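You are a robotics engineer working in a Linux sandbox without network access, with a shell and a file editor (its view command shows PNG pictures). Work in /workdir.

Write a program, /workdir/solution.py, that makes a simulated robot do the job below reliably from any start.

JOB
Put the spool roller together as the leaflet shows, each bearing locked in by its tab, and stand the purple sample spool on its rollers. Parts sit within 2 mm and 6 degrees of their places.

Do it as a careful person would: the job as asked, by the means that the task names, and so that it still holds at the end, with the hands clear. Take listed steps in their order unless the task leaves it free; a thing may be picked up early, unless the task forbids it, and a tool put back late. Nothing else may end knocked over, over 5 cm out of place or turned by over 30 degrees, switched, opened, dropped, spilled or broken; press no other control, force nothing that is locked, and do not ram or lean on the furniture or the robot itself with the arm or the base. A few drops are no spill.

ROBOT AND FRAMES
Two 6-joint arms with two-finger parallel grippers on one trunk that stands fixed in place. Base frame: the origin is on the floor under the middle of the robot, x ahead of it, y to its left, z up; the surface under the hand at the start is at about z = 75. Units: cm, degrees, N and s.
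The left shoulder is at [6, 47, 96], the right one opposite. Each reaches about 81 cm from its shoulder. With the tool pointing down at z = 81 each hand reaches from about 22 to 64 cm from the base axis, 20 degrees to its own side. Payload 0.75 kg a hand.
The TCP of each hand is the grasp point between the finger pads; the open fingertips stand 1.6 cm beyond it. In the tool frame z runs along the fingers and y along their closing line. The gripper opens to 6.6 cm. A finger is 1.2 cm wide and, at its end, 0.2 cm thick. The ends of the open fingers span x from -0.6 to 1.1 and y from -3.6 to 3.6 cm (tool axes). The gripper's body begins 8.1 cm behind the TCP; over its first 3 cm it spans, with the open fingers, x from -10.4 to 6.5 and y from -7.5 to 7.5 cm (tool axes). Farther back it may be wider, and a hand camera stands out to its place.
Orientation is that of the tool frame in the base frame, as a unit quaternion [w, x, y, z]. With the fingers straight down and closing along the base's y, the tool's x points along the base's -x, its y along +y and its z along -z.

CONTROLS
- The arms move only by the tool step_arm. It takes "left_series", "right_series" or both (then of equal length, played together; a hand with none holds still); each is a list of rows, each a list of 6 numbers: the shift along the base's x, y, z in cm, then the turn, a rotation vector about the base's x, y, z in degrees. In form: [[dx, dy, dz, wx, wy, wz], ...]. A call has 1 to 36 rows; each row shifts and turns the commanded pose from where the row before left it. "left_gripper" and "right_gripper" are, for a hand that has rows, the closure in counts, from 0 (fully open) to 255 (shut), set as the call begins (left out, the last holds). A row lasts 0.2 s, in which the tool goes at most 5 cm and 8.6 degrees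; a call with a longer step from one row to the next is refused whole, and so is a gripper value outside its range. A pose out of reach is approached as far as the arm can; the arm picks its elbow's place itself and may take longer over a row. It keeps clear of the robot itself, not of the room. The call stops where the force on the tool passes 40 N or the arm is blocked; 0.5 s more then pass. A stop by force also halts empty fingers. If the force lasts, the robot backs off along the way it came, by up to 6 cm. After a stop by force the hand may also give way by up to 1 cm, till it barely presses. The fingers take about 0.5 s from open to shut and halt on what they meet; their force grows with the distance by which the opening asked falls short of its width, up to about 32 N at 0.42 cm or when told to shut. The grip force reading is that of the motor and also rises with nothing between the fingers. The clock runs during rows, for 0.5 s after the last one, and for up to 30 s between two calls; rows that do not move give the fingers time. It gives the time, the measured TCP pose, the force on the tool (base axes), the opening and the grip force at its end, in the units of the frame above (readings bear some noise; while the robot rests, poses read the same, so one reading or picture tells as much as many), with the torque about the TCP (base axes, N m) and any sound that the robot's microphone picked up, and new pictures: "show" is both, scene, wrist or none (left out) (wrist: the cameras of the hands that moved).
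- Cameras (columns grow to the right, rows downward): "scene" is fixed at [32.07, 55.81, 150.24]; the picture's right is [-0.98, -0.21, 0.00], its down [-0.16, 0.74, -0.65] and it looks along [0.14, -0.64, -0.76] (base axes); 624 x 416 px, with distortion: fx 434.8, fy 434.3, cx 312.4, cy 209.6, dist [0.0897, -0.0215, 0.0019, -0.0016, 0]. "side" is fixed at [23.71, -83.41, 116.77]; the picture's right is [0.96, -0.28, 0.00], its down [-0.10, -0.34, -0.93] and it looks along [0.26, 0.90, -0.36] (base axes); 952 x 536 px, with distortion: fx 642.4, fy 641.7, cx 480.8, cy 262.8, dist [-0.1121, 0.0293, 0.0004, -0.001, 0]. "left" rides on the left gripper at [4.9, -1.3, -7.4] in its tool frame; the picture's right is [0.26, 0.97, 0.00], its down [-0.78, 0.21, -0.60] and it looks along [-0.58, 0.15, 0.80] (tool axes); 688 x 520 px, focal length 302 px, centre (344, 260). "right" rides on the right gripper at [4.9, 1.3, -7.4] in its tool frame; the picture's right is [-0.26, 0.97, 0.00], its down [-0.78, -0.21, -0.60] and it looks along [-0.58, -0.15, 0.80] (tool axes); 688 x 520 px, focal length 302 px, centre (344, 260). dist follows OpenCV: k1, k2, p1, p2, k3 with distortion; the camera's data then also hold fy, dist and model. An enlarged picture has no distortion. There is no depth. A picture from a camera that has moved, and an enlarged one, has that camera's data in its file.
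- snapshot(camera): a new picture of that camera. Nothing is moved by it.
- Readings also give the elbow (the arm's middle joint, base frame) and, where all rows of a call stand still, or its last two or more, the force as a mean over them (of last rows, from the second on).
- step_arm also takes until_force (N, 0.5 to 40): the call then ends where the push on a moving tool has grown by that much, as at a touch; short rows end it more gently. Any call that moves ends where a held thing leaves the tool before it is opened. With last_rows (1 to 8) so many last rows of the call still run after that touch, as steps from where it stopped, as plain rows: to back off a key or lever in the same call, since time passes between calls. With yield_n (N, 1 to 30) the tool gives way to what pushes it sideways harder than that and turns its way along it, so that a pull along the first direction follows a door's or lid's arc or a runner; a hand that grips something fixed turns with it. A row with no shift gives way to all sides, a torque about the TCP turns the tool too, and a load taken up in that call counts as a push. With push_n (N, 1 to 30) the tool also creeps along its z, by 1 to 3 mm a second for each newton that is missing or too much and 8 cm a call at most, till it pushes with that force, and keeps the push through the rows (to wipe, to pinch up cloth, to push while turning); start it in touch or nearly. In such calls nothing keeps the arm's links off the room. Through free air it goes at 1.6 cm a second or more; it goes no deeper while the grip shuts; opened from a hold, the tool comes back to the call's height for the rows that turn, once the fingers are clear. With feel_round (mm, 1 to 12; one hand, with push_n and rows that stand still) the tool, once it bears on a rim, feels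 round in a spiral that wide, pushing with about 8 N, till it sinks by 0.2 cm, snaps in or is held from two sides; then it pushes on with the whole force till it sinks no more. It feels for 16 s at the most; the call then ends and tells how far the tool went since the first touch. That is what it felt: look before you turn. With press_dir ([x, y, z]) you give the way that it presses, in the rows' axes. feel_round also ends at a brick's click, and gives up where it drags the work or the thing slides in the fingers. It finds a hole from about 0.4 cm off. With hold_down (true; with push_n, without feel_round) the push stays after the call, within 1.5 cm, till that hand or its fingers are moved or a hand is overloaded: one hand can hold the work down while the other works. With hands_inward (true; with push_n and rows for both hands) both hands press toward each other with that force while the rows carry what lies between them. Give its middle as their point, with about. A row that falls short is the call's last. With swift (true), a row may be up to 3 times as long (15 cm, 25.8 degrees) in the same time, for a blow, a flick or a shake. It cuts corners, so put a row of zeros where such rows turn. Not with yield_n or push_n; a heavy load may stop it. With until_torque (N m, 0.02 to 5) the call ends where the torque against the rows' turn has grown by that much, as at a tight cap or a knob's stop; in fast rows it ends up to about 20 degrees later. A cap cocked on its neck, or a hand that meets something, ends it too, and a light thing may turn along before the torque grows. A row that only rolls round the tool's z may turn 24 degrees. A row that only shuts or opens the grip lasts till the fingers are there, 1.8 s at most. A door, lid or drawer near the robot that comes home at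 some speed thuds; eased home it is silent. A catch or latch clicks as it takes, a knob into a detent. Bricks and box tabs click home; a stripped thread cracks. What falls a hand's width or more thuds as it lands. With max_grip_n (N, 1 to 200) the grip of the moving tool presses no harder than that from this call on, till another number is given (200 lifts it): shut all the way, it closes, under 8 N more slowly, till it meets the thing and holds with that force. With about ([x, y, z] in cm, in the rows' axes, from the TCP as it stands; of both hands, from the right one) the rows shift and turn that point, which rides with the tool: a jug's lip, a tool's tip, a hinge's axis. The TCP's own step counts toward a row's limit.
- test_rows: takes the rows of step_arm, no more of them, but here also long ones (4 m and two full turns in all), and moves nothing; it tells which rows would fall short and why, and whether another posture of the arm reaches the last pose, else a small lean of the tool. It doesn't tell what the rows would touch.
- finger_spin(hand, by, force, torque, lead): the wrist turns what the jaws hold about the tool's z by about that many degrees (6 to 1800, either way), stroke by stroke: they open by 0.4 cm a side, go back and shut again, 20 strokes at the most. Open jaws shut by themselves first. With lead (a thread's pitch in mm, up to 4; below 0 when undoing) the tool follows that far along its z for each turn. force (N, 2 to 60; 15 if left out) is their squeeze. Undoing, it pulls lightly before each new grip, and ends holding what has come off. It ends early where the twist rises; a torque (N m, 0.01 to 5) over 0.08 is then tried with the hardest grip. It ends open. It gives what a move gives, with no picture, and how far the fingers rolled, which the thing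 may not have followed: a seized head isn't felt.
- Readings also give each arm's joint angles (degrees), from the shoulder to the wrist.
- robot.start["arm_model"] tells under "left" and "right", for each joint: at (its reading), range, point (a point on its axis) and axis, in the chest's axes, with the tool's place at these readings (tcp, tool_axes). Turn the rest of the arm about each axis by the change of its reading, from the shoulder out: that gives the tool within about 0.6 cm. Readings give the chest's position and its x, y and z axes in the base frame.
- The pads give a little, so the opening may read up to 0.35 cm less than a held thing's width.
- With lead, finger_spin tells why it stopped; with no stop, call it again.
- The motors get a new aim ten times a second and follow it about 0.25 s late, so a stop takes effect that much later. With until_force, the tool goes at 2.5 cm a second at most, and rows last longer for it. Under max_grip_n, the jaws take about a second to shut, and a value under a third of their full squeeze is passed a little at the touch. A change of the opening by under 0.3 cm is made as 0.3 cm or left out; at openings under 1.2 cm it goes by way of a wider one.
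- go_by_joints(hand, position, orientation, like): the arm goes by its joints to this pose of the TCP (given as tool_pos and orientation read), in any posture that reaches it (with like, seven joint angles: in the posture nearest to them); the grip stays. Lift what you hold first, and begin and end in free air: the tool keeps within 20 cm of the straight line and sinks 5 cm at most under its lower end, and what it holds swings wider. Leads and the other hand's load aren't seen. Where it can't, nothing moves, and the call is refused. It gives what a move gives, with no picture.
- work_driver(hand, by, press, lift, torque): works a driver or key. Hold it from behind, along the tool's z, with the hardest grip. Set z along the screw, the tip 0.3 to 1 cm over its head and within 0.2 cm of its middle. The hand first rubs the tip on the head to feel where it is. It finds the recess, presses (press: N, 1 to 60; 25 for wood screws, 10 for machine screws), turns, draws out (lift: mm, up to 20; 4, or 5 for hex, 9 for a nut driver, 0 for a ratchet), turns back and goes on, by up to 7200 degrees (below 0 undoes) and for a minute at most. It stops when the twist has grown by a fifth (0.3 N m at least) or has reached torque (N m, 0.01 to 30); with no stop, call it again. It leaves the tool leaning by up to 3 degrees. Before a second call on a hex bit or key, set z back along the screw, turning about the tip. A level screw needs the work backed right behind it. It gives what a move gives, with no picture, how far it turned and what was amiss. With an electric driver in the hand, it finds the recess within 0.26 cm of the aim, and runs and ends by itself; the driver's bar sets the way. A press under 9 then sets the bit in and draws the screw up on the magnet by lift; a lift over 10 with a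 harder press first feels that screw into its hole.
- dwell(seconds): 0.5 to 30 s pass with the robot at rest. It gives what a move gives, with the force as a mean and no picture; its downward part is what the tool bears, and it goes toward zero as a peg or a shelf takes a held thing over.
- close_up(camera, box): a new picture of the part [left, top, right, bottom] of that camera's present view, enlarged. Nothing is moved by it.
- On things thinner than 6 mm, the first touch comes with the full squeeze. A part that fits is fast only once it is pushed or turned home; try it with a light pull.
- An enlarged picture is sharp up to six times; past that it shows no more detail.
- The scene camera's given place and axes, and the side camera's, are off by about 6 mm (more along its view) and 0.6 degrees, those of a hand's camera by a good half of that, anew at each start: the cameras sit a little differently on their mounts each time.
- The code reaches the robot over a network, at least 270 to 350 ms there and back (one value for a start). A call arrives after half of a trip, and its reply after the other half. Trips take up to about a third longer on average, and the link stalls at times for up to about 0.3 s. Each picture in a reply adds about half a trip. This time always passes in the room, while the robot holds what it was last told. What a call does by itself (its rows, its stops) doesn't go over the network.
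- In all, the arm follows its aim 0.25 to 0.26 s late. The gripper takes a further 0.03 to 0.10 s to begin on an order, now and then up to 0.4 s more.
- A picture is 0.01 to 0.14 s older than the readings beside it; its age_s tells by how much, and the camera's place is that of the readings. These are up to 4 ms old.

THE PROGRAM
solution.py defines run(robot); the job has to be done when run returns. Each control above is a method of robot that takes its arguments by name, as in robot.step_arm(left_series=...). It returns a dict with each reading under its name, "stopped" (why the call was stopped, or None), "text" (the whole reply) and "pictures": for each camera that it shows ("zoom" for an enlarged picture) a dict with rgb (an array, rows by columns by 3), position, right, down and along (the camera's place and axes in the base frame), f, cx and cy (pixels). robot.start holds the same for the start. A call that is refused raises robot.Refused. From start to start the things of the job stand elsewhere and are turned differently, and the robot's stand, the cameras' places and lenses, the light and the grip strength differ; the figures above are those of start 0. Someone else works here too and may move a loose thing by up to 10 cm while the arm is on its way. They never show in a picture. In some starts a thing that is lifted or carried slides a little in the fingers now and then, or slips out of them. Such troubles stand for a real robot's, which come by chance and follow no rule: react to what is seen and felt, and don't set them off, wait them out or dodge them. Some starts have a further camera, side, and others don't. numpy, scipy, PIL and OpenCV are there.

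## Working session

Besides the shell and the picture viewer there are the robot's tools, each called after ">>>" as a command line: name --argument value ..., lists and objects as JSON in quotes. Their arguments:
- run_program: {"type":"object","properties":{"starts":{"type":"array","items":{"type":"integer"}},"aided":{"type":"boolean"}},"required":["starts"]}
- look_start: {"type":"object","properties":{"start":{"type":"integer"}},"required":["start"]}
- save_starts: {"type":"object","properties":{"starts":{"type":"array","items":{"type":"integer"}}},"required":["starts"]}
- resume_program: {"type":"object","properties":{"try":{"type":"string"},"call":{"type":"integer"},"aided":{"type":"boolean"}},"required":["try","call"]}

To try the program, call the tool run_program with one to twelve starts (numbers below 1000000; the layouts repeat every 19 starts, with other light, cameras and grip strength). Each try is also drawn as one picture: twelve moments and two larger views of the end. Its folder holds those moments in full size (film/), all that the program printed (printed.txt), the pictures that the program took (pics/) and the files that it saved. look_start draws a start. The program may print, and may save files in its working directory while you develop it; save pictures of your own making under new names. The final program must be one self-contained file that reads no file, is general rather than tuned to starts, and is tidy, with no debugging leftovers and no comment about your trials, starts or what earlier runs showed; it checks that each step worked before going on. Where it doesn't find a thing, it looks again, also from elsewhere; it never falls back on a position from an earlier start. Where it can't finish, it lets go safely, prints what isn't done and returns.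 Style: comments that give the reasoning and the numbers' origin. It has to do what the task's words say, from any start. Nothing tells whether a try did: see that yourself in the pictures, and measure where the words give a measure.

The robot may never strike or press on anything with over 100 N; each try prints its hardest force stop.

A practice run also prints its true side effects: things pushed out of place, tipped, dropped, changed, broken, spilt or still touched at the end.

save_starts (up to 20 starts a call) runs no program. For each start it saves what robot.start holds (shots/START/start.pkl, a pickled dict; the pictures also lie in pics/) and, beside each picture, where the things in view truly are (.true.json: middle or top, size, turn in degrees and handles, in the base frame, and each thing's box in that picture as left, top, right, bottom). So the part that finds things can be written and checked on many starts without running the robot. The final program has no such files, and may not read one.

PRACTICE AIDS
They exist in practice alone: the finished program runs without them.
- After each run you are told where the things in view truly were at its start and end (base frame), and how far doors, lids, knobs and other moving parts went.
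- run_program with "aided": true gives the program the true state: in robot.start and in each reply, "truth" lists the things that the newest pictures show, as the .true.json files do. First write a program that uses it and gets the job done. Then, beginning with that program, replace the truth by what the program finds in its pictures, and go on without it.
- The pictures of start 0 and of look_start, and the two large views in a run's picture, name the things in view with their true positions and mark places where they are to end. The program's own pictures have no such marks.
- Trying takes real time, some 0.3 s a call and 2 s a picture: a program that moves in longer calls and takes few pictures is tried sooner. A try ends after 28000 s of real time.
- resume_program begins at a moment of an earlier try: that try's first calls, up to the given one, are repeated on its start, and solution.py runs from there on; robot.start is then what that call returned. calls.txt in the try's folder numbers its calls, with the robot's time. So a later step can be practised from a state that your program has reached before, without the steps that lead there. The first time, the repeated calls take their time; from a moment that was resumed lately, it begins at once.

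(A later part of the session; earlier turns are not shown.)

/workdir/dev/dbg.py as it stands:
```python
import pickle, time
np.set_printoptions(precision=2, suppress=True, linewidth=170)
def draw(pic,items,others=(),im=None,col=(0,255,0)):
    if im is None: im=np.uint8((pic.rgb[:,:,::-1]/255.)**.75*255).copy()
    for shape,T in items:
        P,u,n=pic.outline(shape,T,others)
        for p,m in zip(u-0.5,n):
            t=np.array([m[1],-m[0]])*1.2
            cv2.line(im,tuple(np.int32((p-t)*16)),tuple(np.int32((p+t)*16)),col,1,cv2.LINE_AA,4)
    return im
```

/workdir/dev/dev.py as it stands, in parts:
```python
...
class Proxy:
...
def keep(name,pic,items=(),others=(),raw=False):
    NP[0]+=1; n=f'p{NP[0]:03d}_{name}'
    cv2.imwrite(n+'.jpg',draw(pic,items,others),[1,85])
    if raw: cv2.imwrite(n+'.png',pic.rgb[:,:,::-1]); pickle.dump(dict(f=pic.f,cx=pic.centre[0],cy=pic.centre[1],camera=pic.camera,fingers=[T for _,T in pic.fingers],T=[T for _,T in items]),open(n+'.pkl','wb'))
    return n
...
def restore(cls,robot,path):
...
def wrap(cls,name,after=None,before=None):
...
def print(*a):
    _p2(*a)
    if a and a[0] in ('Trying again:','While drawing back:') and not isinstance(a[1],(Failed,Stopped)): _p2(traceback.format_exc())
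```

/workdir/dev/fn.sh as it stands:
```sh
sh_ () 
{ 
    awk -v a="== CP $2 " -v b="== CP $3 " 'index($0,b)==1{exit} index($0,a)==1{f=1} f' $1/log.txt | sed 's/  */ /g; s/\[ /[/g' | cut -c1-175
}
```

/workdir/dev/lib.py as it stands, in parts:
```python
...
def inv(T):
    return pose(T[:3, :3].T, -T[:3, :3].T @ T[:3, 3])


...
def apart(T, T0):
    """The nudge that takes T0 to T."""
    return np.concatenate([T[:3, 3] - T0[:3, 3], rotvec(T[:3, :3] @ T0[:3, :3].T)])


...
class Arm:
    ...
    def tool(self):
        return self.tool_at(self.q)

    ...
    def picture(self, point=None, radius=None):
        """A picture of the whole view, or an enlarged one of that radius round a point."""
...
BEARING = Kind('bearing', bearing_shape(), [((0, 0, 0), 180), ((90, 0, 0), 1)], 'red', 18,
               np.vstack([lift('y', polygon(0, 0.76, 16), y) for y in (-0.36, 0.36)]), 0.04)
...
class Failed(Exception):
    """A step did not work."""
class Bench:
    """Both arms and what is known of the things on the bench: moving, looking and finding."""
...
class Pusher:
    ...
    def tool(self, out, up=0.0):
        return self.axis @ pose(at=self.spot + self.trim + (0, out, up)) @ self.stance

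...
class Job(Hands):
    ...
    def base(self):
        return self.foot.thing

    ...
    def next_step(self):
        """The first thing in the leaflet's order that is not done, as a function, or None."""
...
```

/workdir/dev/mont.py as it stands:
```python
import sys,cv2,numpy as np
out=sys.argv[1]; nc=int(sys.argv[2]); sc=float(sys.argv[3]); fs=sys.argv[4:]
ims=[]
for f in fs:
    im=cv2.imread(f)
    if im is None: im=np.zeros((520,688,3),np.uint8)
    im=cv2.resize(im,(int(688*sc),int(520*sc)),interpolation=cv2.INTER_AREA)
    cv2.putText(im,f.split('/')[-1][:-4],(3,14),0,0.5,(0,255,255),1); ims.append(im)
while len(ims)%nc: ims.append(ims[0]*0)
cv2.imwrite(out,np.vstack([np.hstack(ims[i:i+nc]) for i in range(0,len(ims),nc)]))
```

View /tmp/m.png

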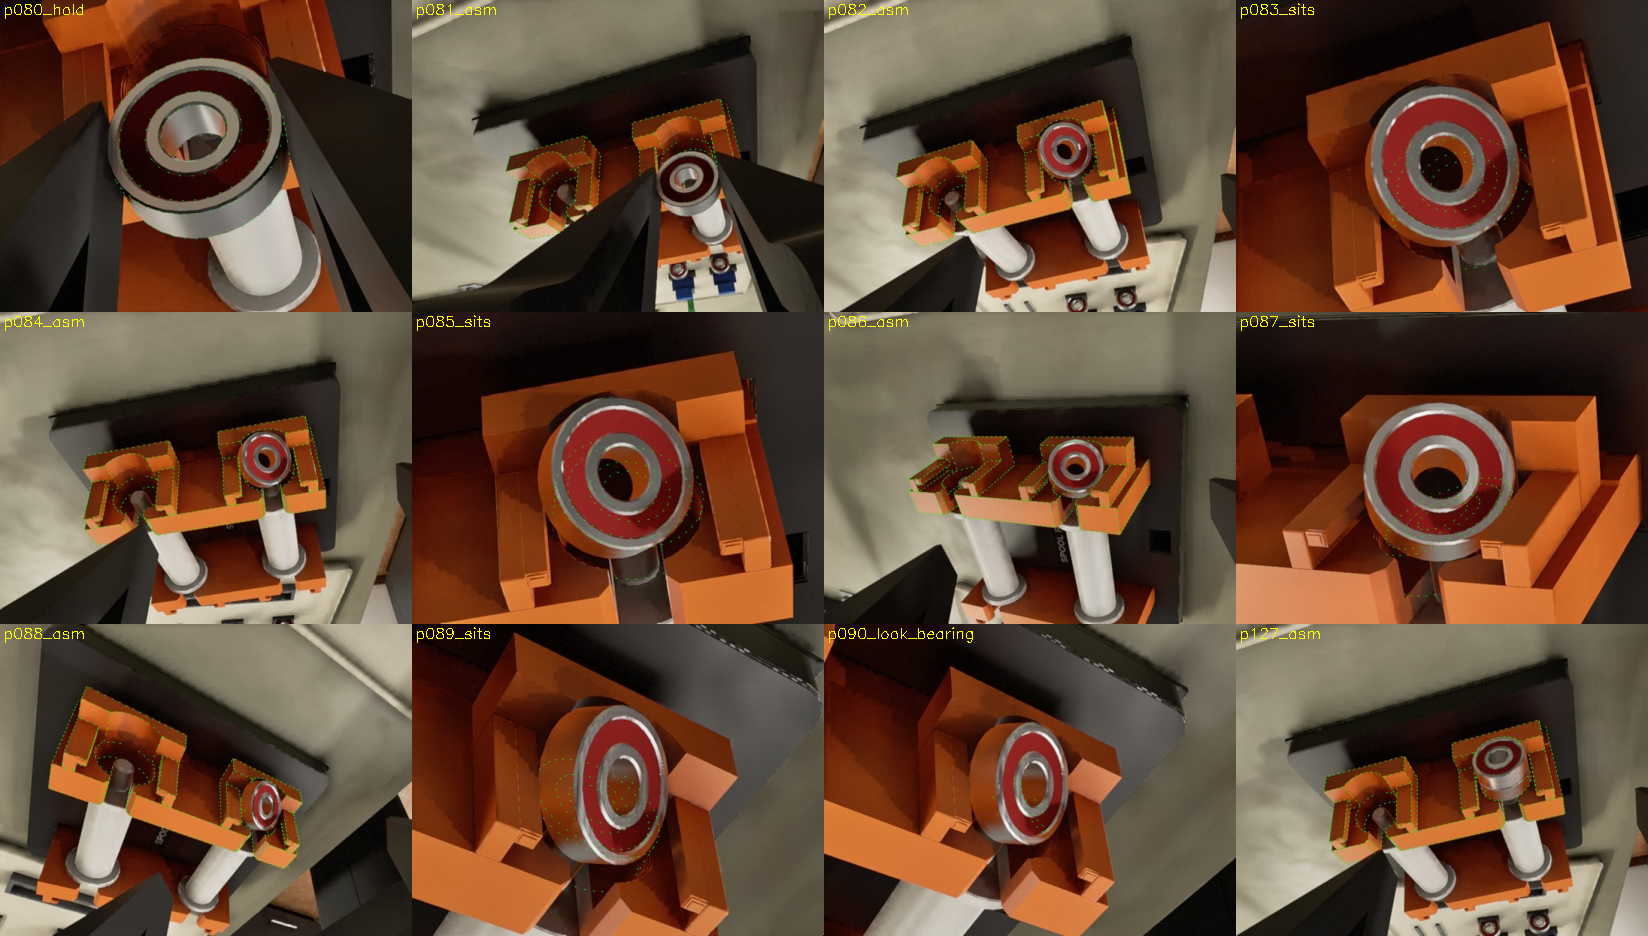

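```bash
cd /workdir/runs; . ../dev/fn.sh; sh_ 025_start91 335 469 | head -70
```

```text
== CP 335 build_in bearing t 749 cpu 113 pics 130
 look bearing True [31.82 -29.15 76.5 ] [-0.08 -0.06 0.01 0.08 0.01 0.75] sp 0.00 sh 0.80 vw 0.87 col 1.00 p078_look_bearing
 take 339 right bearing cost 4.0 w 2.20 gap 3.10 lean 25 [31.82 -29.15 76.5 ]
 last look 0.99 p079_lastlook
 took gap 2.07 miss [0. -0.03 -0.08 -0.03 0. 0. ]
 hold 350 True [0.13 -0.05 0.05 0.34 1.04 0.9 ] raw [0.14 -0.06 0.04 0.34 1.04 0.91] lean 24 sp 0.63 sh 0.85 vw 0.91 col 1.00 p080_hold
 assembly 351 right True [-0.11 0.15 0.04 0.23 0.06 0.34] z 75.02 whole 0.85 sp 0.06 sh 0.91 vw 0.62 col 0.83 p081_asm
 cradle 351
 glide 357 [-0.14 0.42 -0.12 -0.02 0.26 -0.01] F [-3.1 -2.5 1.5]
 lean 358 [-0.11 0.41 -0.13 0.2 0.09 -0.39] F [0.1 -1. -0.5]
 lean 359 [-0.13 0.26 -0.16 -0.03 0.19 -0.33] F [-0.3 -1.9 2. ]
 lean 360 [0.09 0.05 0.08 -0.28 -0.04 -0.28] F [-0.4 0.5 -2.3]
 assembly 366 right True [0.74 0.13 -0.01 0. -0.02 2.99] z 75.01 whole 0.84 sp 0.12 sh 0.92 vw 0.84 col 0.86 p082_asm
 sits 367 right bearing False [0.01 -0.9 0.01 -2.14 -0.14 -8.45] out 1.45 sp 0.61 sh 0.41 vw 0.78 col 0.77 p083_sits
 assembly 369 right True [-0.02 -0. -0.01 0.04 0.05 0.09] z 75.01 whole 0.77 sp 0.08 sh 0.91 vw 0.82 col 0.92 p084_asm
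 sits 370 right bearing False [-0. -0.84 -0.06 4.2 0.18 -14.33] out 1.45 sp 0.63 sh 0.42 vw 0.80 col 0.69 p085_sits
 assembly 372 right True [-0.02 0. -0. 0.02 -0.14 -0.16] z 75.00 whole 0.80 sp 0.14 sh 0.91 vw 0.90 col 0.79 p086_asm
 sits 373 right bearing False [-0.01 -1.08 0.02 2.53 -0.28 12.66] out 1.45 sp 0.59 sh 0.38 vw 0.65 col 0.74 p087_sits
 assembly 375 right True [0.07 0.04 0.01 0.26 -0.55 -0.47] z 75.02 whole 0.79 sp 0.08 sh 0.93 vw 0.88 col 0.90 p088_asm
 sits 376 right bearing False [-0.05 -0.92 -0.02 -1.17 0. 6.08] out 1.45 sp 0.69 sh 0.37 vw 0.69 col 0.67 p089_sits
 look bearing False [31.59 -14.03 78.76] [0. 0. 0. 0. 0. 0.] sp 0.33 sh 0.67 vw 0.15 col 0.91 p090_look_bearing
 FIND AGAIN bearing [31.59 -14.03 78.76]
 recognise right bearing no [37.37 -12.22 77.4 ] sp 0.00 sh 0.43 vw 0.10 col 1.00 p091_rec_bearing_n
 scan right [31.59 -14.03 76. ] t 848 cpu 137 ['bearing']
 scan right [31.59 -14.03 76. ] t 865 cpu 144 ['bearing']
 recognise right bearing no [36.74 -13.89 77.65] sp 0.31 sh 0.36 vw 0.36 col 0.80 p092_rec_bearing_n
 scan right [37.96 -7.67 76. ] t 877 cpu 158 ['bearing']
 scan right [29.52 -7.67 76. ] t 896 cpu 168 ['bearing']
 recognise right bearing no [33.14 -8.95 77.38] sp 0.24 sh 0.40 vw 0.56 col 0.27 p093_rec_bearing_n
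 scan right [29.52 -20.4 76. ] t 910 cpu 175 ['bearing']
 recognise right bearing no [36.47 -13.15 77.47] sp 0.79 sh 0.44 vw 0.39 col 1.00 p094_rec_bearing_n
 recognise right bearing no [33.87 -8.34 77.38] sp 0.33 sh 0.54 vw 0.06 col 0.05 p095_rec_bearing_n
 scan right [37.96 -20.4 76. ] t 920 cpu 182 ['bearing']
 recognise right bearing no [32.95 -12.32 77.47] sp 0.60 sh 0.51 vw 0.30 col 0.83 p096_rec_bearing_n
 scan right [37.96 -7.67 76. ] t 935 cpu 199 ['bearing']
 recognise right bearing no [33.93 -4.67 77.51] sp 0.87 sh 0.49 vw 0.38 col 1.00 p097_rec_bearing_n
 recognise right bearing no [36.48 -12.03 77.41] sp 0.84 sh 0.45 vw 0.19 col 0.99 p098_rec_bearing_n
 recognise right bearing no [33.82 -4.67 77.38] sp 0.90 sh 0.46 vw 0.48 col 0.99 p099_rec_bearing_n
 scan right [29.52 -7.67 76. ] t 956 cpu 214 ['bearing']
 recognise right bearing no [39.6 -29.86 76.19] sp 0.00 sh 0.89 vw 0.24 col 0.00 p100_rec_bearing_n
 scan right [29.52 -20.4 76. ] t 976 cpu 219 ['bearing']
 recognise right bearing no [39.47 -29.76 76.36] sp 0.00 sh 0.94 vw 0.27 col 0.00 p101_rec_bearing_n
 scan right [37.96 -20.4 76. ] t 985 cpu 228 ['bearing']
 scan right [50.07 -6.38 76. ] t 1000 cpu 234 ['bearing']
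 recognise left bearing no [34.05 -3.28 77.37] sp 0.66 sh 0.66 vw 0.93 col 0.95 p102_rec_bearing_n
 recognise left bearing no [31.32 9.77 76.41] sp 0.00 sh 0.81 vw 0.64 col 1.00 p103_rec_bearing_n
 recognise left bearing no [39. -6.43 77.39] sp 0.14 sh 1.00 vw 0.01 col 0.66 p104_rec_bearing_n
 scan left [39.24 4.45 76. ] t 1024 cpu 242 ['bearing']
 recognise left bearing no [34.86 -4.41 77.4 ] sp 0.94 sh 0.68 vw 0.46 col 0.98 p105_rec_bearing_n
 recognise left bearing no [31.35 9.72 76.28] sp 0.00 sh 0.96 vw 0.22 col 0.00 p106_rec_bearing_n
 recognise left bearing no [29.17 -5.82 77.75] sp 0.02 sh 0.72 vw 0.31 col 0.01 p107_rec_bearing_n
 scan left [29.52 4.45 76. ] t 1036 cpu 246 ['bearing']
 recognise right bearing no [33. -5.58 77.15] sp 0.72 sh 0.33 vw 0.61 col 0.94 p108_rec_bearing_n
 recognise right bearing no [36.85 -12.53 77.43] sp 0.00 sh 0.59 vw 0.04 col 1.00 p109_rec_bearing_n
 scan right [29.52 -6.38 76. ] t 1053 cpu 258 ['bearing']
 recognise right bearing no [30.38 -13.72 77.4 ] sp 0.33 sh 0.51 vw 0.52 col 0.83 p110_rec_bearing_n
 recognise right bearing no [38.96 -12.81 77.4 ] sp 0.17 sh 0.60 vw 0.03 col 0.00 p111_rec_bearing_n
 scan right [29.52 -21.69 76. ] t 1070 cpu 263 ['bearing']
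 scan right [29.52 -32.51 76. ] t 1079 cpu 263 ['bearing']
 scan right [39.24 -32.51 76. ] t 1082 cpu 263 ['bearing']
 recognise right bearing no [39.41 -29.65 76.39] sp 0.00 sh 0.92 vw 0.53 col 0.90 p112_rec_bearing_n
 scan right [50.07 -21.69 76. ] t 1089 cpu 265 ['bearing']
 scan right [50.07 -6.38 76. ] t 1097 cpu 272 ['bearing']
 recognise left bearing no [31.34 9.91 76.21] sp 0.00 sh 0.91 vw 0.29 col 0.00 p113_rec_bearing_n
 recognise left bearing no [36.31 9.21 76.65] sp 0.00 sh 0.87 vw 0.92 col 0.97 p114_rec_bearing_n
 recognise left bearing no [36.32 9.26 76.5 ] sp 0.00 sh 0.84 vw 0.87 col 0.98 p115_rec_bearing_n
 scan left [39.24 4.45 76. ] t 1121 cpu 277 ['bearing']
 recognise left bearing no [31.42 9.95 76.18] sp 0.00 sh 1.00 vw 0.17 col 0.00 p116_rec_bearing_n
 recognise left bearing no [36.31 9.21 76.53] sp 0.00 sh 0.98 vw 0.85 col 0.96 p117_rec_bearing_n
 recognise left bearing no [36.35 9.27 76.44] sp 0.00 sh 0.90 vw 0.76 col 1.00 p118_rec_bearing_n
```

```bash
cd /workdir/runs; python3 ../dev/mont.py /tmp/m.png 4 0.6 025_start93/p06[6-9]*.jpg 025_start93/p07[0-8]*.jpg; grep '== CP' 025_start93/log.txt | head -30
```

```text
== CP 0 get_ready t 0 cpu 1 pics 0
== CP 121 place_base t 305 cpu 73 pics 72
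== CP 145 build_in frame t 362 cpu 75 pics 77
== CP 154 build_in frame t 390 cpu 78 pics 80
== CP 182 build_in frame t 444 cpu 82 pics 87
== CP 212 build_in roller t 510 cpu 88 pics 94
== CP 249 build_in roller t 591 cpu 92 pics 101
== CP 284 build_in roller t 675 cpu 96 pics 106
== CP 307 build_in bearing t 722 cpu 98 pics 110
== CP 346 build_in bearing t 812 cpu 113 pics 126
== CP 371 build_in bearing t 865 cpu 120 pics 133
== CP 400 push_home bearing t 933 cpu 126 pics 140
== CP 439 build_in bearing t 1001 cpu 134 pics 148
== CP 457 build_in bearing t 1053 cpu 139 pics 154
== CP 484 build_in bearing t 1114 cpu 145 pics 161
== CP 518 build_in bearing t 1213 cpu 161 pics 178
== CP 543 build_in bearing t 1288 cpu 177 pics 190
== CP 555 build_in bearing t 1324 cpu 188 pics 195
== CP 563 build_in bearing t 1345 cpu 196 pics 198
== CP 581 build_in bearing t 1414 cpu 210 pics 205
== CP 615 build_in bearing t 1516 cpu 227 pics 222
```

View /tmp/m.png

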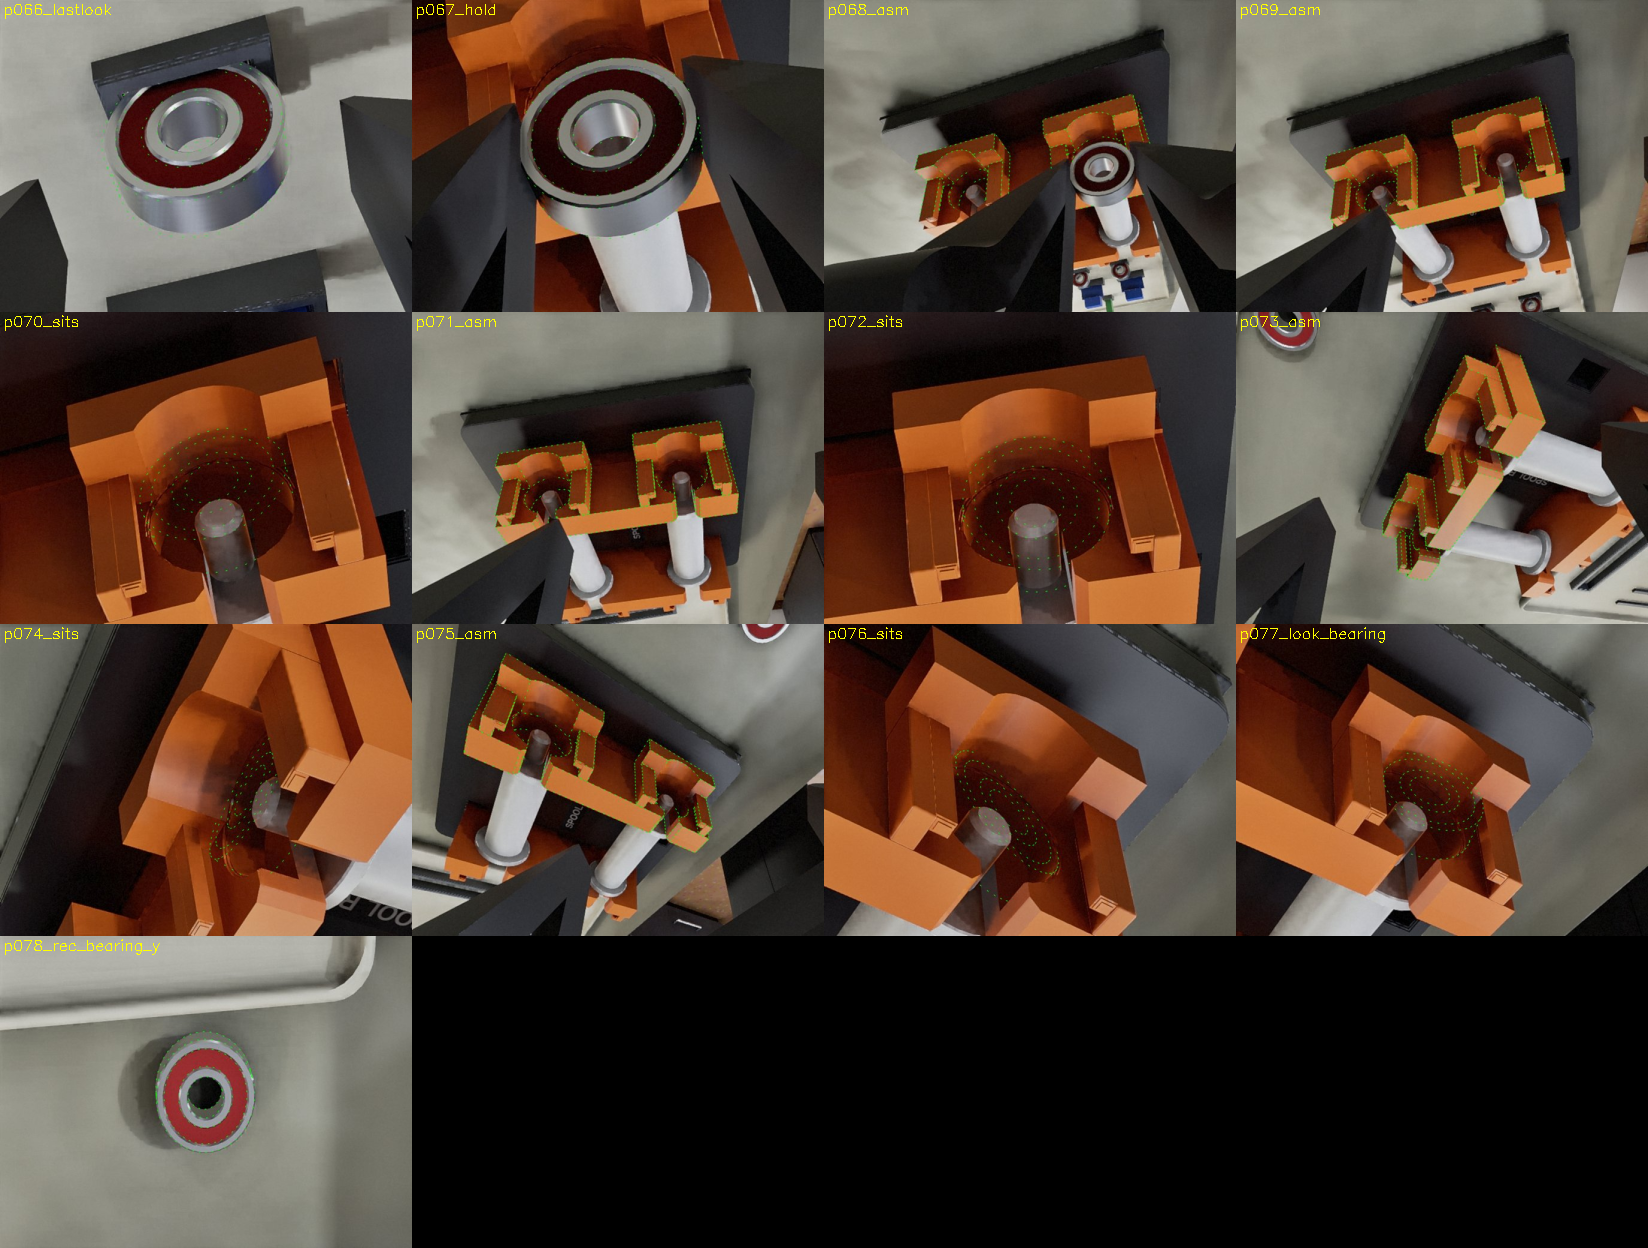

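```bash
cd /workdir/runs; . ../dev/fn.sh; sh_ 025_start93 307 346 | head -16; for r in 025_start*; do echo $r; awk '/^ *hold /{h=$0} /^ *cradle /{print h; f=1} f&&/^ *(glide|lean|assembly)/{print} /^ *sits/{if(f)print; f=0}' $r/log.txt | sed 's/  */ /g; s/\[ /[/g' | awk '/hold/{printf "H %s %s %s lean %s |", $4,$5,$6,$0~/lean/?$(NF-9):""} /glide/{printf " G %s %s %s |",$3,$4,$5} /^ lean/{l=$3" "$4" "$5; n++} /assembly/{printf " n%d L %s | A %s %s %s %s |",n,l,$3,$5,$6,$10; n=0} /sits/{print " S",$5,$6,$7,$8,$9,$10,$11}'; done | cut -c1-190
```

```text
== CP 307 build_in bearing t 722 cpu 98 pics 110
 look bearing True [32.52 -30.96 76.5 ] [-0.2 -0.19 0.01 0.01 -0. 1.22] sp 0.00 sh 0.81 vw 0.93 col 0.96 p065_look_bearing
 take 311 right bearing cost 3.9 w 2.20 gap 3.10 lean 25 [32.52 -30.96 76.5 ]
 last look 1.00 p066_lastlook
 took gap 2.05 miss [0. -0.04 -0.04 -0.17 0. 0. ]
 hold 321 True [0.13 -0.05 0.02 0.11 0.79 0.24] raw [0.15 -0.05 -0.02 0.11 0.78 0.23] lean 25 sp 0.62 sh 0.82 vw 0.89 col 1.00 p067_hold
 assembly 322 right True [-0.1 -0.02 0.01 -0.4 0.32 0.32] z 75.00 whole 0.87 sp 0.07 sh 0.94 vw 0.43 col 0.88 p068_asm
 cradle 322
 glide 325 [-0.06 0.51 -0.05 0.23 -0.22 -0.48] F [-0.9 -1. 1.8]
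 lean 326 [-0.08 0.25 -0.11 0.17 0.12 -0.13] F [-1.9 -1.8 1.9]
 assembly 332 right True [0.02 0.02 0.01 0.23 -0.08 -0.13] z 75.01 whole 0.80 sp 0.00 sh 0.93 vw 0.78 col 0.91 p069_asm
 sits 333 right bearing False [0.02 -0.59 0.04 -1.92 0.01 2.16] out 1.45 sp 0.72 sh 0.57 vw 0.85 col 0.90 p070_sits
 assembly 335 right True [0. -0. -0.01 -0.05 -0.1 -0.06] z 75.01 whole 0.81 sp 0.00 sh 0.96 vw 0.85 col 0.94 p071_asm
 sits 336 right bearing False [-0.01 -0.87 0.03 20.02 -0.34 -5.28] out 1.45 sp 0.65 sh 0.53 vw 0.82 col 0.92 p072_sits
 assembly 338 right True [0.03 0.07 0.01 -0.12 0. -0.07] z 75.01 whole 0.83 sp 0.05 sh 0.94 vw 0.91 col 0.75 p073_asm
 sits 339 right bearing False [0.01 -1.05 0.01 -12.91 -0.01 -5.45] out 1.45 sp 0.90 sh 0.59 vw 0.41 col 0.92 p074_sits
025_start88
H [0.17 0.02 0.24 lean np.float64(0.75)) | G [0.02 0.36 -0.02 | n2 L [0.01 0.14 -0.04 | A right [0.01 -0.04 0.18] | S True [-0. -0.09 -0.04 -0.33 0. -0.44]
H [-0.09 -0. 0.01 lean 25 | G [0.19 0.09 0.18 | n1 L [0.06 0.1 -0.01 | A left [0.01 -0.03 -0.07] | S True [0.02 0.13 -0.05 -0.77 -0. -0.35]
H [-0.02 0. 0.01 lean 25 | G [0. 0.39 -0.05 | n2 L [0.01 0.11 -0.04 | A right [-0.05 -0.03 0.49] | S True [0.02 0.06 0.01 -0.47 -0. -1.09]
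H [-0.05 -0. 0.02 lean 25 | G [0.15 0.04 0.33 | n1 L [0.1 -0.03 0.12 | A left [-0.02 -0.03 -0.06] | S True [0.01 -0.1 -0.01 -0.83 -0. -0.11]
025_start89
H [-0.04 0.01 0.02 lean 25 | G [0.01 0.31 0.08 | n1 L [-0.05 0.13 -0.06 | A right [0.06 0.04 0.12] | S True [-0. -0.08 -0.01 -0.42 -0. 0.65]
H [-0.07 0. -0.01 lean 25 | G [0.02 0.26 0.27 | n1 L [0.05 0.09 0.13 | A left [-0.02 0.01 -0.02] | S True [-0. 0.08 -0.02 -0.39 -0. 0.06]
H [0.05 -0. 0.02 lean 25 | G [-0.03 0.22 0.24 | n1 L [0.02 0.16 -0.03 | A right [-0.04 -0.03 0.11] | S True [-0. 0.07 0.04 -0.55 0. 0.54]
H [-0.02 0.01 0.01 lean 25 | G [0.16 0.16 0.29 | n3 L [-0.01 0.12 -0.06 | A left [-0.01 -0.03 -0.06] | S True [-0.03 0.13 -0.04 -0.21 -0. -0.16]
025_start90
H [0.25 -0.03 0.4 lean np.float64(0.73)) | G [-0.22 0.4 0.09 | n2 L [-0.11 0.14 0.01 | A right [-0.05 0. 0.05] | S True [-0. 0.18 -0.02 0.01 0. -0.91]
H [-0.08 0.01 -0.01 lean 25 | G [0.05 0.19 0.14 | n1 L [-0.07 0.1 -0.05 | A left [0.04 -0.02 -0.09] | S True [0. 0.13 -0.04 -0.31 -0. 0.18]
H [0.11 -0.02 0.05 lean 25 | G [-0.08 0.39 0.03 | n3 L [-0.1 0.16 -0.01 | A right [-0.01 -0.06 -0.09] | S True [-0.01 0.11 0.01 -0.46 -0. 0.01]
H [-0.11 0.01 -0.01 lean 26 | G [0.03 0.4 0.11 | n2 L [-0.06 0.13 -0.04 | A left [0.05 -0.01 -0.02] | S True [-0.02 0.15 -0.04 -0.27 0. -0.46]
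025_start91
H [0.13 -0.05 0.05 lean 24 | G [-0.14 0.42 -0.12 | n3 L [0.09 0.05 0.08 | A right [0.74 0.13 2.99] | S False [0.01 -0.9 0.01 -2.14 -0.14 -8.45]
H [0.04 -0.04 0.03 lean 25 | G [-0.09 0.48 -0.08 | n2 L [-0.11 0.18 -0.11 | A right [-0.04 0.02 -0.15] | S True [0.01 0.12 -0.01 -0.06 -0. 0.36]
H [-0.09 0. -0.01 lean 25 | G [0.16 0.16 0.15 | n1 L [0.03 0.11 -0.07 | A left [0.04 -0.04 -0.03] | S True [-0.02 0.14 -0.03 -0.11 -0. -0.04]
025_start92
H [-0.11 0.01 0.02 lean 25 | G [-0.04 0.44 0.15 | n3 L [0.07 0.08 -0.02 | A right [-0.05 0.05 0.03] | S True [-0.02 0.15 -0.05 -0.13 0. 0.91]
H [0.03 0.01 0.03 lean 25 | G [-0.08 0.3 0.17 | n1 L [-0.04 0.11 -0.01 | A left [-0. -0.03 -0.08] | S True [-0.01 0.14 -0.04 0.02 -0. 0.2
H [-0.11 0.01 -0. lean 25 | G [-0.1 0.2 0.13 | n1 L [-0.01 0.02 -0.01 | A right [0.03 0.03 0.06] | S True [-0.01 0.13 -0.05 -0.1 0. 0.44]
H [-0.01 0.02 0. lean 25 | G [-0.05 0.28 0.22 | n2 L [-0.04 0.18 -0. | A left [-0. -0.01 0.06] | S True [-0.02 0.2 -0.03 -0.28 0. -0.02]
025_start93
H [0.13 -0.05 0.02 lean 25 | G [-0.06 0.51 -0.05 | n1 L [-0.08 0.25 -0.11 | A right [0.02 0.02 -0.13] | S False [0.02 -0.59 0.04 -1.92 0.01 2.16]
H [-0.04 -0.04 0.03 lean 25 | G [-0.11 0.25 0.08 | n1 L [-0.19 0.01 -0.06 | A right [0.03 0.01 0.04] | S True [0.01 -0.03 -0.05 -0.14 0. -0.26]
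H [-0.07 0.01 0. lean 24 | G [0.03 0.43 -0. | n2 L [-0.01 0.11 -0.08 | A left [0.02 -0.07 0.12] | S True [-0. 0.19 0. -0.2 0. -0.59]
H [-0.04 -0.04 0.1 lean 45 | G [-0.07 0.2 -0.01 | n2 L [0.01 0.02 -0.09 | A right [-0. -0.03 0.34] | S True [-0.01 0.11 -0.04 -0.25 0. -0.95]
025_start94
H [0.01 0.01 0.06 lean 24 | G [0.08 0.32 0.01 | n2 L [0.1 -0.01 -0.05 | A left [0.08 -0.02 0.05] | S True [0.02 -0.07 -0.02 -0.97 -0. 0.21]
H [0.01 0.03 0.07 lean 26 | G [-0.02 0.41 -0.06 | n2 L [0.07 0.2 -0.14 | A right [-0.01 -0.02 0.03] | S True [-0.01 -0.03 -0.03 -0.34 0. -0.4
H [-0.11 0.04 0.04 lean 25 | G [-0.01 0.28 0.04 | n2 L [0.1 0.03 -0.08 | A right [-0.09 0.04 0.19] | S True [0.01 -0.14 0.02 -0.29 0. 0.21]
H [0.05 -0.01 0.08 lean 45 | G [0.06 0.36 0.07 | n2 L [0.04 0.15 -0.07 | A left [-0.01 0.04 -0.05] | S True [0.01 -0.02 -0.08 0.78 -0. 0.02]
025_start95
H [-0.02 0.01 0.05 lean 25 | G [-0.08 0.36 -0.02 | n2 L [-0.04 0.06 -0.06 | A right [-0. -0.02 0.16] | S True [0. -0.13 0.01 -0.36 0. 1.01]
H [0.04 0. 0.1 lean 25 | G [0.06 0.33 0.08 | n2 L [-0.04 0.02 -0.09 | A left [0.03 -0.04 -0.02] | S True [-0.01 0.06 -0.02 -0.47 -0. 0.09]
H [0.02 0. 0.04 lean 26 | G [-0.03 0.51 0.13 | n2 L [-0.08 0.12 -0.06 | A right [-0. -0.01 0.18] | S True [-0.01 -0.02 -0. -0.31 0. -0.07]
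H [-0.02 0.01 0.01 lean 25 | G [0.07 0.27 0.16 | n1 L [0.07 0.03 0.02 | A left [-0.01 0. -0.08] | S True [-0.01 0.1 -0.03 -0.75 -0. -0.31]
025_start96
H [-0.01 0.02 -0.02 lean 26 | G [0.07 0.36 0.1 | n1 L [0.11 0.16 0.01 | A left [0.04 -0. 0.04] | S True [-0.02 0.18 -0.03 0.04 0. -0.44]
H [-0.08 0.02 0.06 lean 25 | G [-0.15 0.29 0.3 | n6 L [-0.07 -0. 0.2 | A right [-0.02 0.05 0.38] | S True [0.01 0.11 0. -0.53 0. 0.06]
H [-0.03 0.01 0.02 lean 25 | G [0. 0.36 0.07 | n2 L [-0.01 0.11 0. | A left [0.02 0.01 0.09] | S True [-0.01 0.06 -0.01 -0.29 -0. 1.04]
H [-0.07 0.01 0.02 lean 25 | G [0.03 0.23 0.03 | n1 L [0.09 0.1 -0.05 | A right [-0. 0.01 0.08] | S True [0.01 0.17 -0.06 0.05 0. -1.06]
025_start97
H [-0.07 0. 0.05 lean 26 | G [-0.07 0.32 0.13 | n2 L [0.05 0.04 -0.06 | A right [-0.01 0.11 0.14] | S True [-0.01 0.1 -0.04 -0.36 -0. 0.54]
H [0.02 0.01 0.01 lean 25 | G [0.05 0.25 0.17 | n2 L [0.06 0.08 -0. | A left [-0.04 -0. -0.11] | S True [-0.01 0.07 -0.05 -0.56 -0. 0.08]
H [-0.12 0. 0.02 lean 25 | G [-0.16 0.36 0.24 | n2 L [0.05 -0.01 -0.02 | A right [-0. 0. -0.11] | S True [0.02 -0.04 -0.02 -0.58 -0. 0.29]
H [-0.01 0.02 0.03 lean 32 | G [0.06 0.3 0.23 | n1 L [0.05 0.1 0.08 | A left [-0.02 0.01 0.18] | S True [-0.02 0.07 0.01 -0.87 -0. 0.13]
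025_start98
025_start99
H [-0.01 0.01 0.05 lean 25 | G [0.25 0.07 0.35 | n2 L [0.01 0.01 0.05 | A left [-0. -0.02 -0.06] | S True [-0. 0.04 -0.03 -0.52 -0. -0.42]
H [0.09 -0.05 0.05 lean 25 | G [0.03 0.28 0.18 | n1 L [-0.07 0.17 0.04 | A right [0.02 0.01 -0.13] | S True [-0. 0.1 -0.03 -0.12 0. -0.75]
H [-0.04 0. 0.03 lean 26 | G [0.02 0.22 0.08 | n2 L [-0.06 0.13 -0.04 | A left [-0.01 -0.04 0.09] | S True [-0.02 0.17 -0.04 -0.22 -0. -0.16]
H [0.16 -0.05 0.06 lean np.float64(0.8)) | G [-0.08 0.26 0.2 | n1 L [-0.07 0.23 -0.03 | A right [-0.01 0.02 -0.05] | S True [-0.01 0.2 -0.04 0.02 0. -0.42]
```

```bash
cd /workdir/runs; sed -n '321,333p' 025_start93/calls.txt | cut -c1-260; ls 025_start93 | grep -v '^p[0-9]' | tr '\n' ' '; cat ../dev/e19.py; cat ../dev/dev.py
```

```text
321 767.4 s close_up
322 767.9 s close_up
323 770.4 s step_arm
324 772.2 s step_arm
325 774.0 s step_arm
326 776.1 s step_arm
327 777.8 s step_arm
328 779.7 s step_arm
329 781.8 s step_arm
330 784.4 s step_arm
331 786.4 s step_arm
332 786.7 s close_up
333 788.0 s close_up
calls.txt cp_0.pkl cp_121.pkl cp_145.pkl cp_154.pkl cp_182.pkl cp_212.pkl cp_249.pkl cp_284.pkl cp_307.pkl cp_346.pkl cp_371.pkl cp_400.pkl cp_439.pkl cp_457.pkl cp_484.pkl cp_518.pkl cp_543.pkl cp_555.pkl cp_563.pkl cp_581.pkl cp_615.pkl film film.png log.txt pics printed.txt solution.py def run(robot):
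    b=restore(Job,Proxy(robot),'/workdir/runs/022_start76/cp_670.pkl')
    finish(b,b.work)
# ---- dev helpers
import traceback,os,sys
class Proxy:
    def __init__(s,robot): s.r=robot; s.start=robot.start; s.Refused=robot.Refused; s.n=0; s.t=0; s.pics=0
    def __getattr__(s,k):
        f=getattr(s.r,k)
        def g(**a):
            s.n+=1; r=f(**a); s.t=r.get('t',s.t); s.pics+=k in('snapshot','close_up')
            snd=[l for l in r.get('text','').split('\n') if any(w in l.lower() for w in ('click','sound','hear','thud','snap'))]
            if snd and k=='step_arm': print('   SOUND',s.n,snd)
            if r.get('stopped'): print('   STOPPED',s.n,r['stopped'])
            return r
        return g
KINDS={k.name:k for k in PARTS}
NP=[0]; LAST={}; JOB=[]
def keep(name,pic,items=(),others=(),raw=False):
    NP[0]+=1; n=f'p{NP[0]:03d}_{name}'
    cv2.imwrite(n+'.jpg',draw(pic,items,others),[1,85])
    if raw: cv2.imwrite(n+'.png',pic.rgb[:,:,::-1]); pickle.dump(dict(f=pic.f,cx=pic.centre[0],cy=pic.centre[1],camera=pic.camera,fingers=[T for _,T in pic.fingers],T=[T for _,T in items]),open(n+'.pkl','wb'))
    return n
def places(b): return [b.foot]+[p for g in b.groups for p in g]
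def checkpoint(b,name=''):
    ix=lambda t: b.things.index(t) if t in b.things else None
    pickle.dump(dict(n=b.robot.n,arms=[dict(errors=a.errors,aim=a.aim,sag=a.sag,esag=a.empty_sag,drawn=a.drawn_mount,held=ix(a.held),hold=a.hold,grasp=a.grasp and tuple(a.grasp),q=a.q,gap=a.gap) for a in b.arms],
        things=[(t.kind.name,t.T,t.seat) for t in b.things],trays=b.trays,places=[ix(p.thing) for p in places(b)]),open(f'cp_{b.robot.n}.pkl','wb'))
    print('== CP',b.robot.n,name,'t %.0f cpu %.0f pics %d'%(b.robot.t,time.process_time(),b.robot.pics))
def restore(cls,robot,path):
    d=pickle.load(open(path,'rb')); robot.n=d['n']
    pics={a:dict(right=(1,0,0),down=(0,1,0),along=(0,0,1),position=(0,0,0)) for a in('left','right')}
    st=dict(robot.start,pictures=pics)
    for a,s in zip(('left','right'),d['arms']):
        for k,v in (('_orientation',(0,0,1,0)),('_tool_pos',(35,0,100)),('_finger_gap',s.get('gap',OPEN)),('_contact_force',(0,0,0))): st.setdefault(a+k,v)
    robot.start=st; b=cls(robot)
    b.things=[Thing(KINDS[k],T) for k,T,c in d['things']]; b.trays=d['trays']
    b.walls.append((CLUTTER, pose(at=(max(tray[0, 3] for tray in b.trays), 0, 0))))
    for t,x in zip(b.things,d['things']): t.seat=x[2]
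    for p,i in zip(places(b),d.get('places',[])):
        if i is not None:
            p.thing=b.things[i]
    for a,s in zip(b.arms,d['arms']):
        a.drawn_mount=s['drawn']; a.set_errors(s['errors']); a.aim=s['aim']; a.sag=s['sag']; a.empty_sag=s.get('esag',s['sag']); a.hold=s['hold']; a.held=None if s['held'] is None else b.things[s['held']]; a.q=s['q']
        a.grasp=s.get('grasp') and Grasp(*s['grasp'])
    return b
def wrap(cls,name,after=None,before=None):
    f=getattr(cls,name)
    def g(self,*a,**k):
        if before: before(self,*a,**k)
        try: r=f(self,*a,**k)
        except Failed:
            if after and name in('see_hold','inspect'): after(self,'FAIL',*a,**k)
            raise
        if after: after(self,r,*a,**k)
        return r
    setattr(cls,name,g)
def _bf(pic,r,kind,starts,cov,others):
    if len(starts)==28: LAST['alt']=(round(r[2],2),round(pic.merit(kind,r,others),2)); return
    LAST['alt']=''; LAST.update(prev=LAST.get('share',0),pic=pic,kind=kind,shape=kind.shape,T=r[0],share=r[2],others=others,start=starts[-1])
wrap(Picture,'best_fit',_bf)
def last(name,raw=False):
    L=LAST; return 'sp %.2f sh %.2f vw %.2f col %.2f '%(L['pic'].spill(L['kind'],L['T'],L['others']),L['share'],L['pic'].in_view(L['shape'],L['T'],L['others']),L['pic'].coloured(L['kind'],L['T'],L['others']))+keep(name,L['pic'],[(L['shape'],L['T'])],L['others'],raw)
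lean=lambda T: round(angle(T[:3,2],-UP))
wrap(Bench,'recognise',lambda b,r,arm,kind,*a: print('  recognise',arm.name,kind.name,'YES' if r else 'no',carry(LAST['T'],kind.shape.centre),last('rec_'+kind.name+('_y' if r else '_n'))))
wrap(Bench,'scan',lambda b,r,arm,target,*a: print('  scan',arm.name,target,'t %.0f cpu %.0f'%(b.robot.t,time.process_time()),[k.name for k in b.missing()]))
wrap(Calibration,'solve',lambda c,r: print('  cal',c.views[-1][0].name,c.views[-1][2],'mis %.1f max %.1f'%(r[-1],r.max())))
wrap(Bench,'view',lambda b,r,arm,target,way,d: r or print('  no view',arm.name,target,way,d))
wrap(Bench,'look',lambda b,r,arm,thing,reach,picture=None: (picture is None) and print('  look',thing.kind.name,r,thing.centre,apart(thing.T,LAST['was']),last('look_'+thing.kind.name)),lambda b,arm,thing,*a: LAST.update(was=thing.T))
wrap(Bench,'find_again',None,lambda b,t: print('  FIND AGAIN',t.kind.name,t.centre))
wrap(Hands,'take',lambda b,r,p: print('  took gap %.2f'%p.arm.gap,'miss',apart(inv(p.arm.hold),p.grasp.pose)),lambda b,p: print(' take',b.robot.n,p.arm.name,p.thing.kind.name,'cost %.1f w %.2f gap %.2f lean'%(p.cost,p.grasp.width,p.grasp.gap),lean(p.thing.T@p.grasp.pose),p.thing.centre))
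wrap(Hands,'see_hold',lambda b,r,arm: print('  hold',b.robot.n,r,apart(arm.hold,LAST['hold']),'raw',apart(inv(arm.tool)@LAST['T'],LAST['hold']),'lean',lean(arm.tool),LAST['alt'],last('hold')),lambda b,arm: LAST.update(hold=arm.hold))
wrap(Hands,'put_down',None,lambda b,arm,spots: print(' put_down',b.robot.n,arm.held.kind.name,spots[0][:3,3]))
wrap(Job,'see_assembly',lambda b,r,arm,*a: print('  assembly',b.robot.n,arm.name,bool(r),apart(b.base.T,LAST['base']),'z %.2f'%b.base.T[2,3],'whole %.2f'%LAST['prev'],last('asm')),lambda b,*a: LAST.update(base=b.base.T))
def _full(b,arm,place): return apart(inv(b.base.T@place.T)@arm.tool@arm.hold,np.eye(4))
CUR={}
wrap(Job,'seat',None,lambda b,*a: print('  seat',b.robot.n))
for _n in ('peck','tilt_in','cradle','corner_in'): wrap(Job,_n,lambda b,*a: CUR.clear(),(lambda n: lambda b,arm,place: (CUR.update(b=b,place=place),print(' ',n,b.robot.n)))(_n))
def _after(tag): return lambda arm,*a,**k: CUR and arm.held and print('    ',tag,arm.robot.n,_full(CUR['b'],arm,CUR['place']),'F',np.round(arm.force,1))
wrap(Arm,'glide',_after('glide')); wrap(Arm,'press',_after('press')); wrap(Job,'lean_on',lambda b,r,arm,*a: _after('lean ')(arm))
wrap(Job,'recover',None,lambda b,n: (CUR.clear(),print('  recover',b.robot.n,[(round(a.gap,2),apart(inv(LAST['G'])@a.tool,np.eye(4))) for a in b.arms if a is LAST.get('taker')])))
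wrap(Hands,'take',None,lambda b,p: LAST.update(G=p.thing.T@p.grasp.pose,taker=p.arm))
def _col(pic,r,kind,T,others=(),unseen=0.0):
    if unseen and sys._getframe(2).f_code.co_name=='take': print('  last look %.2f'%r,keep('lastlook',pic,[(kind.shape,T)],others))
wrap(Picture,'coloured',_col)
wrap(Job,'sits',lambda b,r,arm,place: print('  sits',b.robot.n,arm.name,place.kind.name,r,apart(inv(b.base.T@place.T)@LAST['T'],np.eye(4)),'out %.2f'%place.out if place.kind is BEARING else '',last('sits')))
_push=push
def push(ps,step,force):
    r=_push(ps,step,force); print('     push',step,force,'-> %.2f'%r,*[p.tip for p in ps],*[np.round(p.arm.force,1) for p in ps]); return r
wrap(Job,'next_step',lambda b,r: checkpoint(b,r and (r.__name__ if not hasattr(r,'func') else r.func.__name__+' '+r.args[0][0].kind.name)))
def finish(b,f):
    try: f()
    except BaseException: print(traceback.format_exc())
    NF[0]=-99; b.leave(); print('undone',dict(b.undone()))
    print('END t %.0f cpu %.0f calls %d pics %d'%(b.robot.t,time.process_time(),b.robot.n,b.robot.pics),'built',len(b.built()))
NF=[0]
def _abort(b,n):
    NF[0]+=1
    if NF[0]>0 and (NF[0]>9 or n>6 or b.robot.t>2600): raise KeyboardInterrupt('dev abort')
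wrap(Job,'recover',None,_abort)
_p2=print
def print(*a):
    _p2(*a)
    if a and a[0] in ('Trying again:','While drawing back:') and not isinstance(a[1],(Failed,Stopped)): _p2(traceback.format_exc())
```

```bash
cd /workdir/dev; cat > e21.py <<'EOF'
def pick(robot,cands):
    t=robot.start['t']; best=None
    for run,n in cands:
        for l in open(f'/workdir/runs/{run}/calls.txt'):
            w=l.split()
            if w and w[0]==str(n):
                d=abs(float(w[1])-t)
                if best is None or d<best[0]: best=(d,run,n)
    print('picked',best,t); return f'/workdir/runs/{best[1]}/cp_{best[2]}.pkl'
WATCH={}
_play=play
def play(orders,gap=None):
    _play(orders,gap)
    if WATCH:
        arm,place,b=WATCH['arm'],WATCH['place'],WATCH['b']
        T=b.base.T@place.T
        pic=arm.picture(T[:3,3],2.6)
        items=[(place.anchors[0].thing.shape,place.anchors[0].thing.T)]+([(BEARING.shape,arm.tool@arm.hold)] if arm.held else [])
        print('   watch',b.robot.n,'gap %.2f'%arm.gap,apart(inv(T)@arm.tool@arm.hold,np.eye(4)),keep('watch',pic,items,pic.fingers))
wrap(Job,'cradle',None,lambda b,arm,place: WATCH.update(b=b,arm=arm,place=place))
wrap(Hands,'let_go',lambda *a: WATCH.clear())
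def run(robot):
    b=restore(Job,Proxy(robot),pick(robot,[('025_start93',307),('025_start91',335)]))
    try: b.next_step()()
    except Failed as e: print('FAILED',e)
EOF
sed -i 's/^wrap(Bench,.find_again.,None.*/&/' dev.py
cat >> e21.py <<'EOF'
def _no(self,thing): raise Failed('find_again skipped')
Bench.find_again=_no
EOF
./build.sh dbg.py quiet.py dev.py e21.py; cat build.sh; cat quiet.py; grep -n '^307\|^335' ../runs/025_start9[13]/calls.txt
```

```text
#!/bin/sh
# usage: build.sh [dev tail files]
cd /workdir/dev; cat src/*.py > lib.py; cat lib.py "$@" > ../solution.py
_log=open('log.txt','a',buffering=1)
_print=print
def print(*a): _print(*a,file=_log)
../runs/025_start91/calls.txt:307:307 694.5 s step_arm
../runs/025_start91/calls.txt:335:335 750.5 s close_up
../runs/025_start93/calls.txt:307:307 723.7 s close_up
../runs/025_start93/calls.txt:335:335 791.4 s close_up
```

>>> resume_program --try "025_start93" --call 307

```text
start 93: the program ran to its end; ended at 804 s after 43 calls; force stops 0; side effects: none; picture: runs/026_start93/film.png
truly, at the start (base frame, cm): roller base middle [35.5, -9.6, 75.7], turned -169.0 degrees; side frame middle [37.3, 5.9, 77.9], turned 96.0 degrees; roller middle [42.6, 14.8, 76.7], turned -84.0 degrees; small bearing middle [31.7, 10.6, 76.5], turned -84.0 degrees; locking tab middle [30.7, 15.3, 77.2], turned -84.0 degrees; small bearing middle [36.7, 11.2, 76.5], turned -84.0 degrees; locking tab middle [36.2, 15.9, 77.2], turned -84.0 degrees; side frame middle [38.2, -25.1, 77.9], turned -91.0 degrees; roller middle [44.2, -33.5, 76.7], turned -91.0 degrees; small bearing middle [33.1, -30.3, 76.5], turned -91.0 degrees; locking tab middle [32.5, -35.1, 77.2], turned -91.0 degrees; small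 bearing middle [37.4, -33.6, 76.5], turned 167.0 degrees; locking tab middle [38.0, -35.2, 77.2], turned -91.0 degrees; filament guide middle [35.1, 26.1, 77.7], turned -84.0 degrees; sample spool middle [37.8, -46.2, 82.0], turned -91.0 degrees; roller tray middle [36.0, 18.1, 75.6], turned -84.0 degrees
truly, at the end (base frame, cm): roller base middle [34.0, -7.5, 75.7], turned -88.0 degrees; side frame middle [33.8, -3.1, 77.9], turned 92.0 degrees; roller middle [37.0, -7.3, 78.8], turned 92.0 degrees; small bearing middle [31.7, 10.6, 76.5], turned -84.0 degrees; locking tab middle [30.7, 15.3, 77.2], turned -84.0 degrees; small bearing middle [36.7, 11.2, 76.5], turned -84.0 degrees; locking tab middle [36.2, 15.9, 77.2], turned -84.0 degrees; side frame middle [34.2, -11.7, 77.9], turned -88.0 degrees; roller middle [31.0, -7.5, 78.8], turned 92.0 degrees; small bearing middle [31.2, -13.0, 78.8], turned 92.0 degrees; locking tab middle [32.2, -35.1, 77.2], turned -91.0 degrees; small bearing middle [37.3, -33.6, 76.5], turned 167.0 degrees; locking tab middle [37.7, -35.2, 77.2], turned -91.0 degrees; filament guide middle [35.1, 26.1, 77.7], turned -84.0 degrees; sample spool middle [37.7, -46.2, 82.0], turned -91.0 degrees; spool tray middle [37.7, -37.4, 75.6], turned -91.0 degrees
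```

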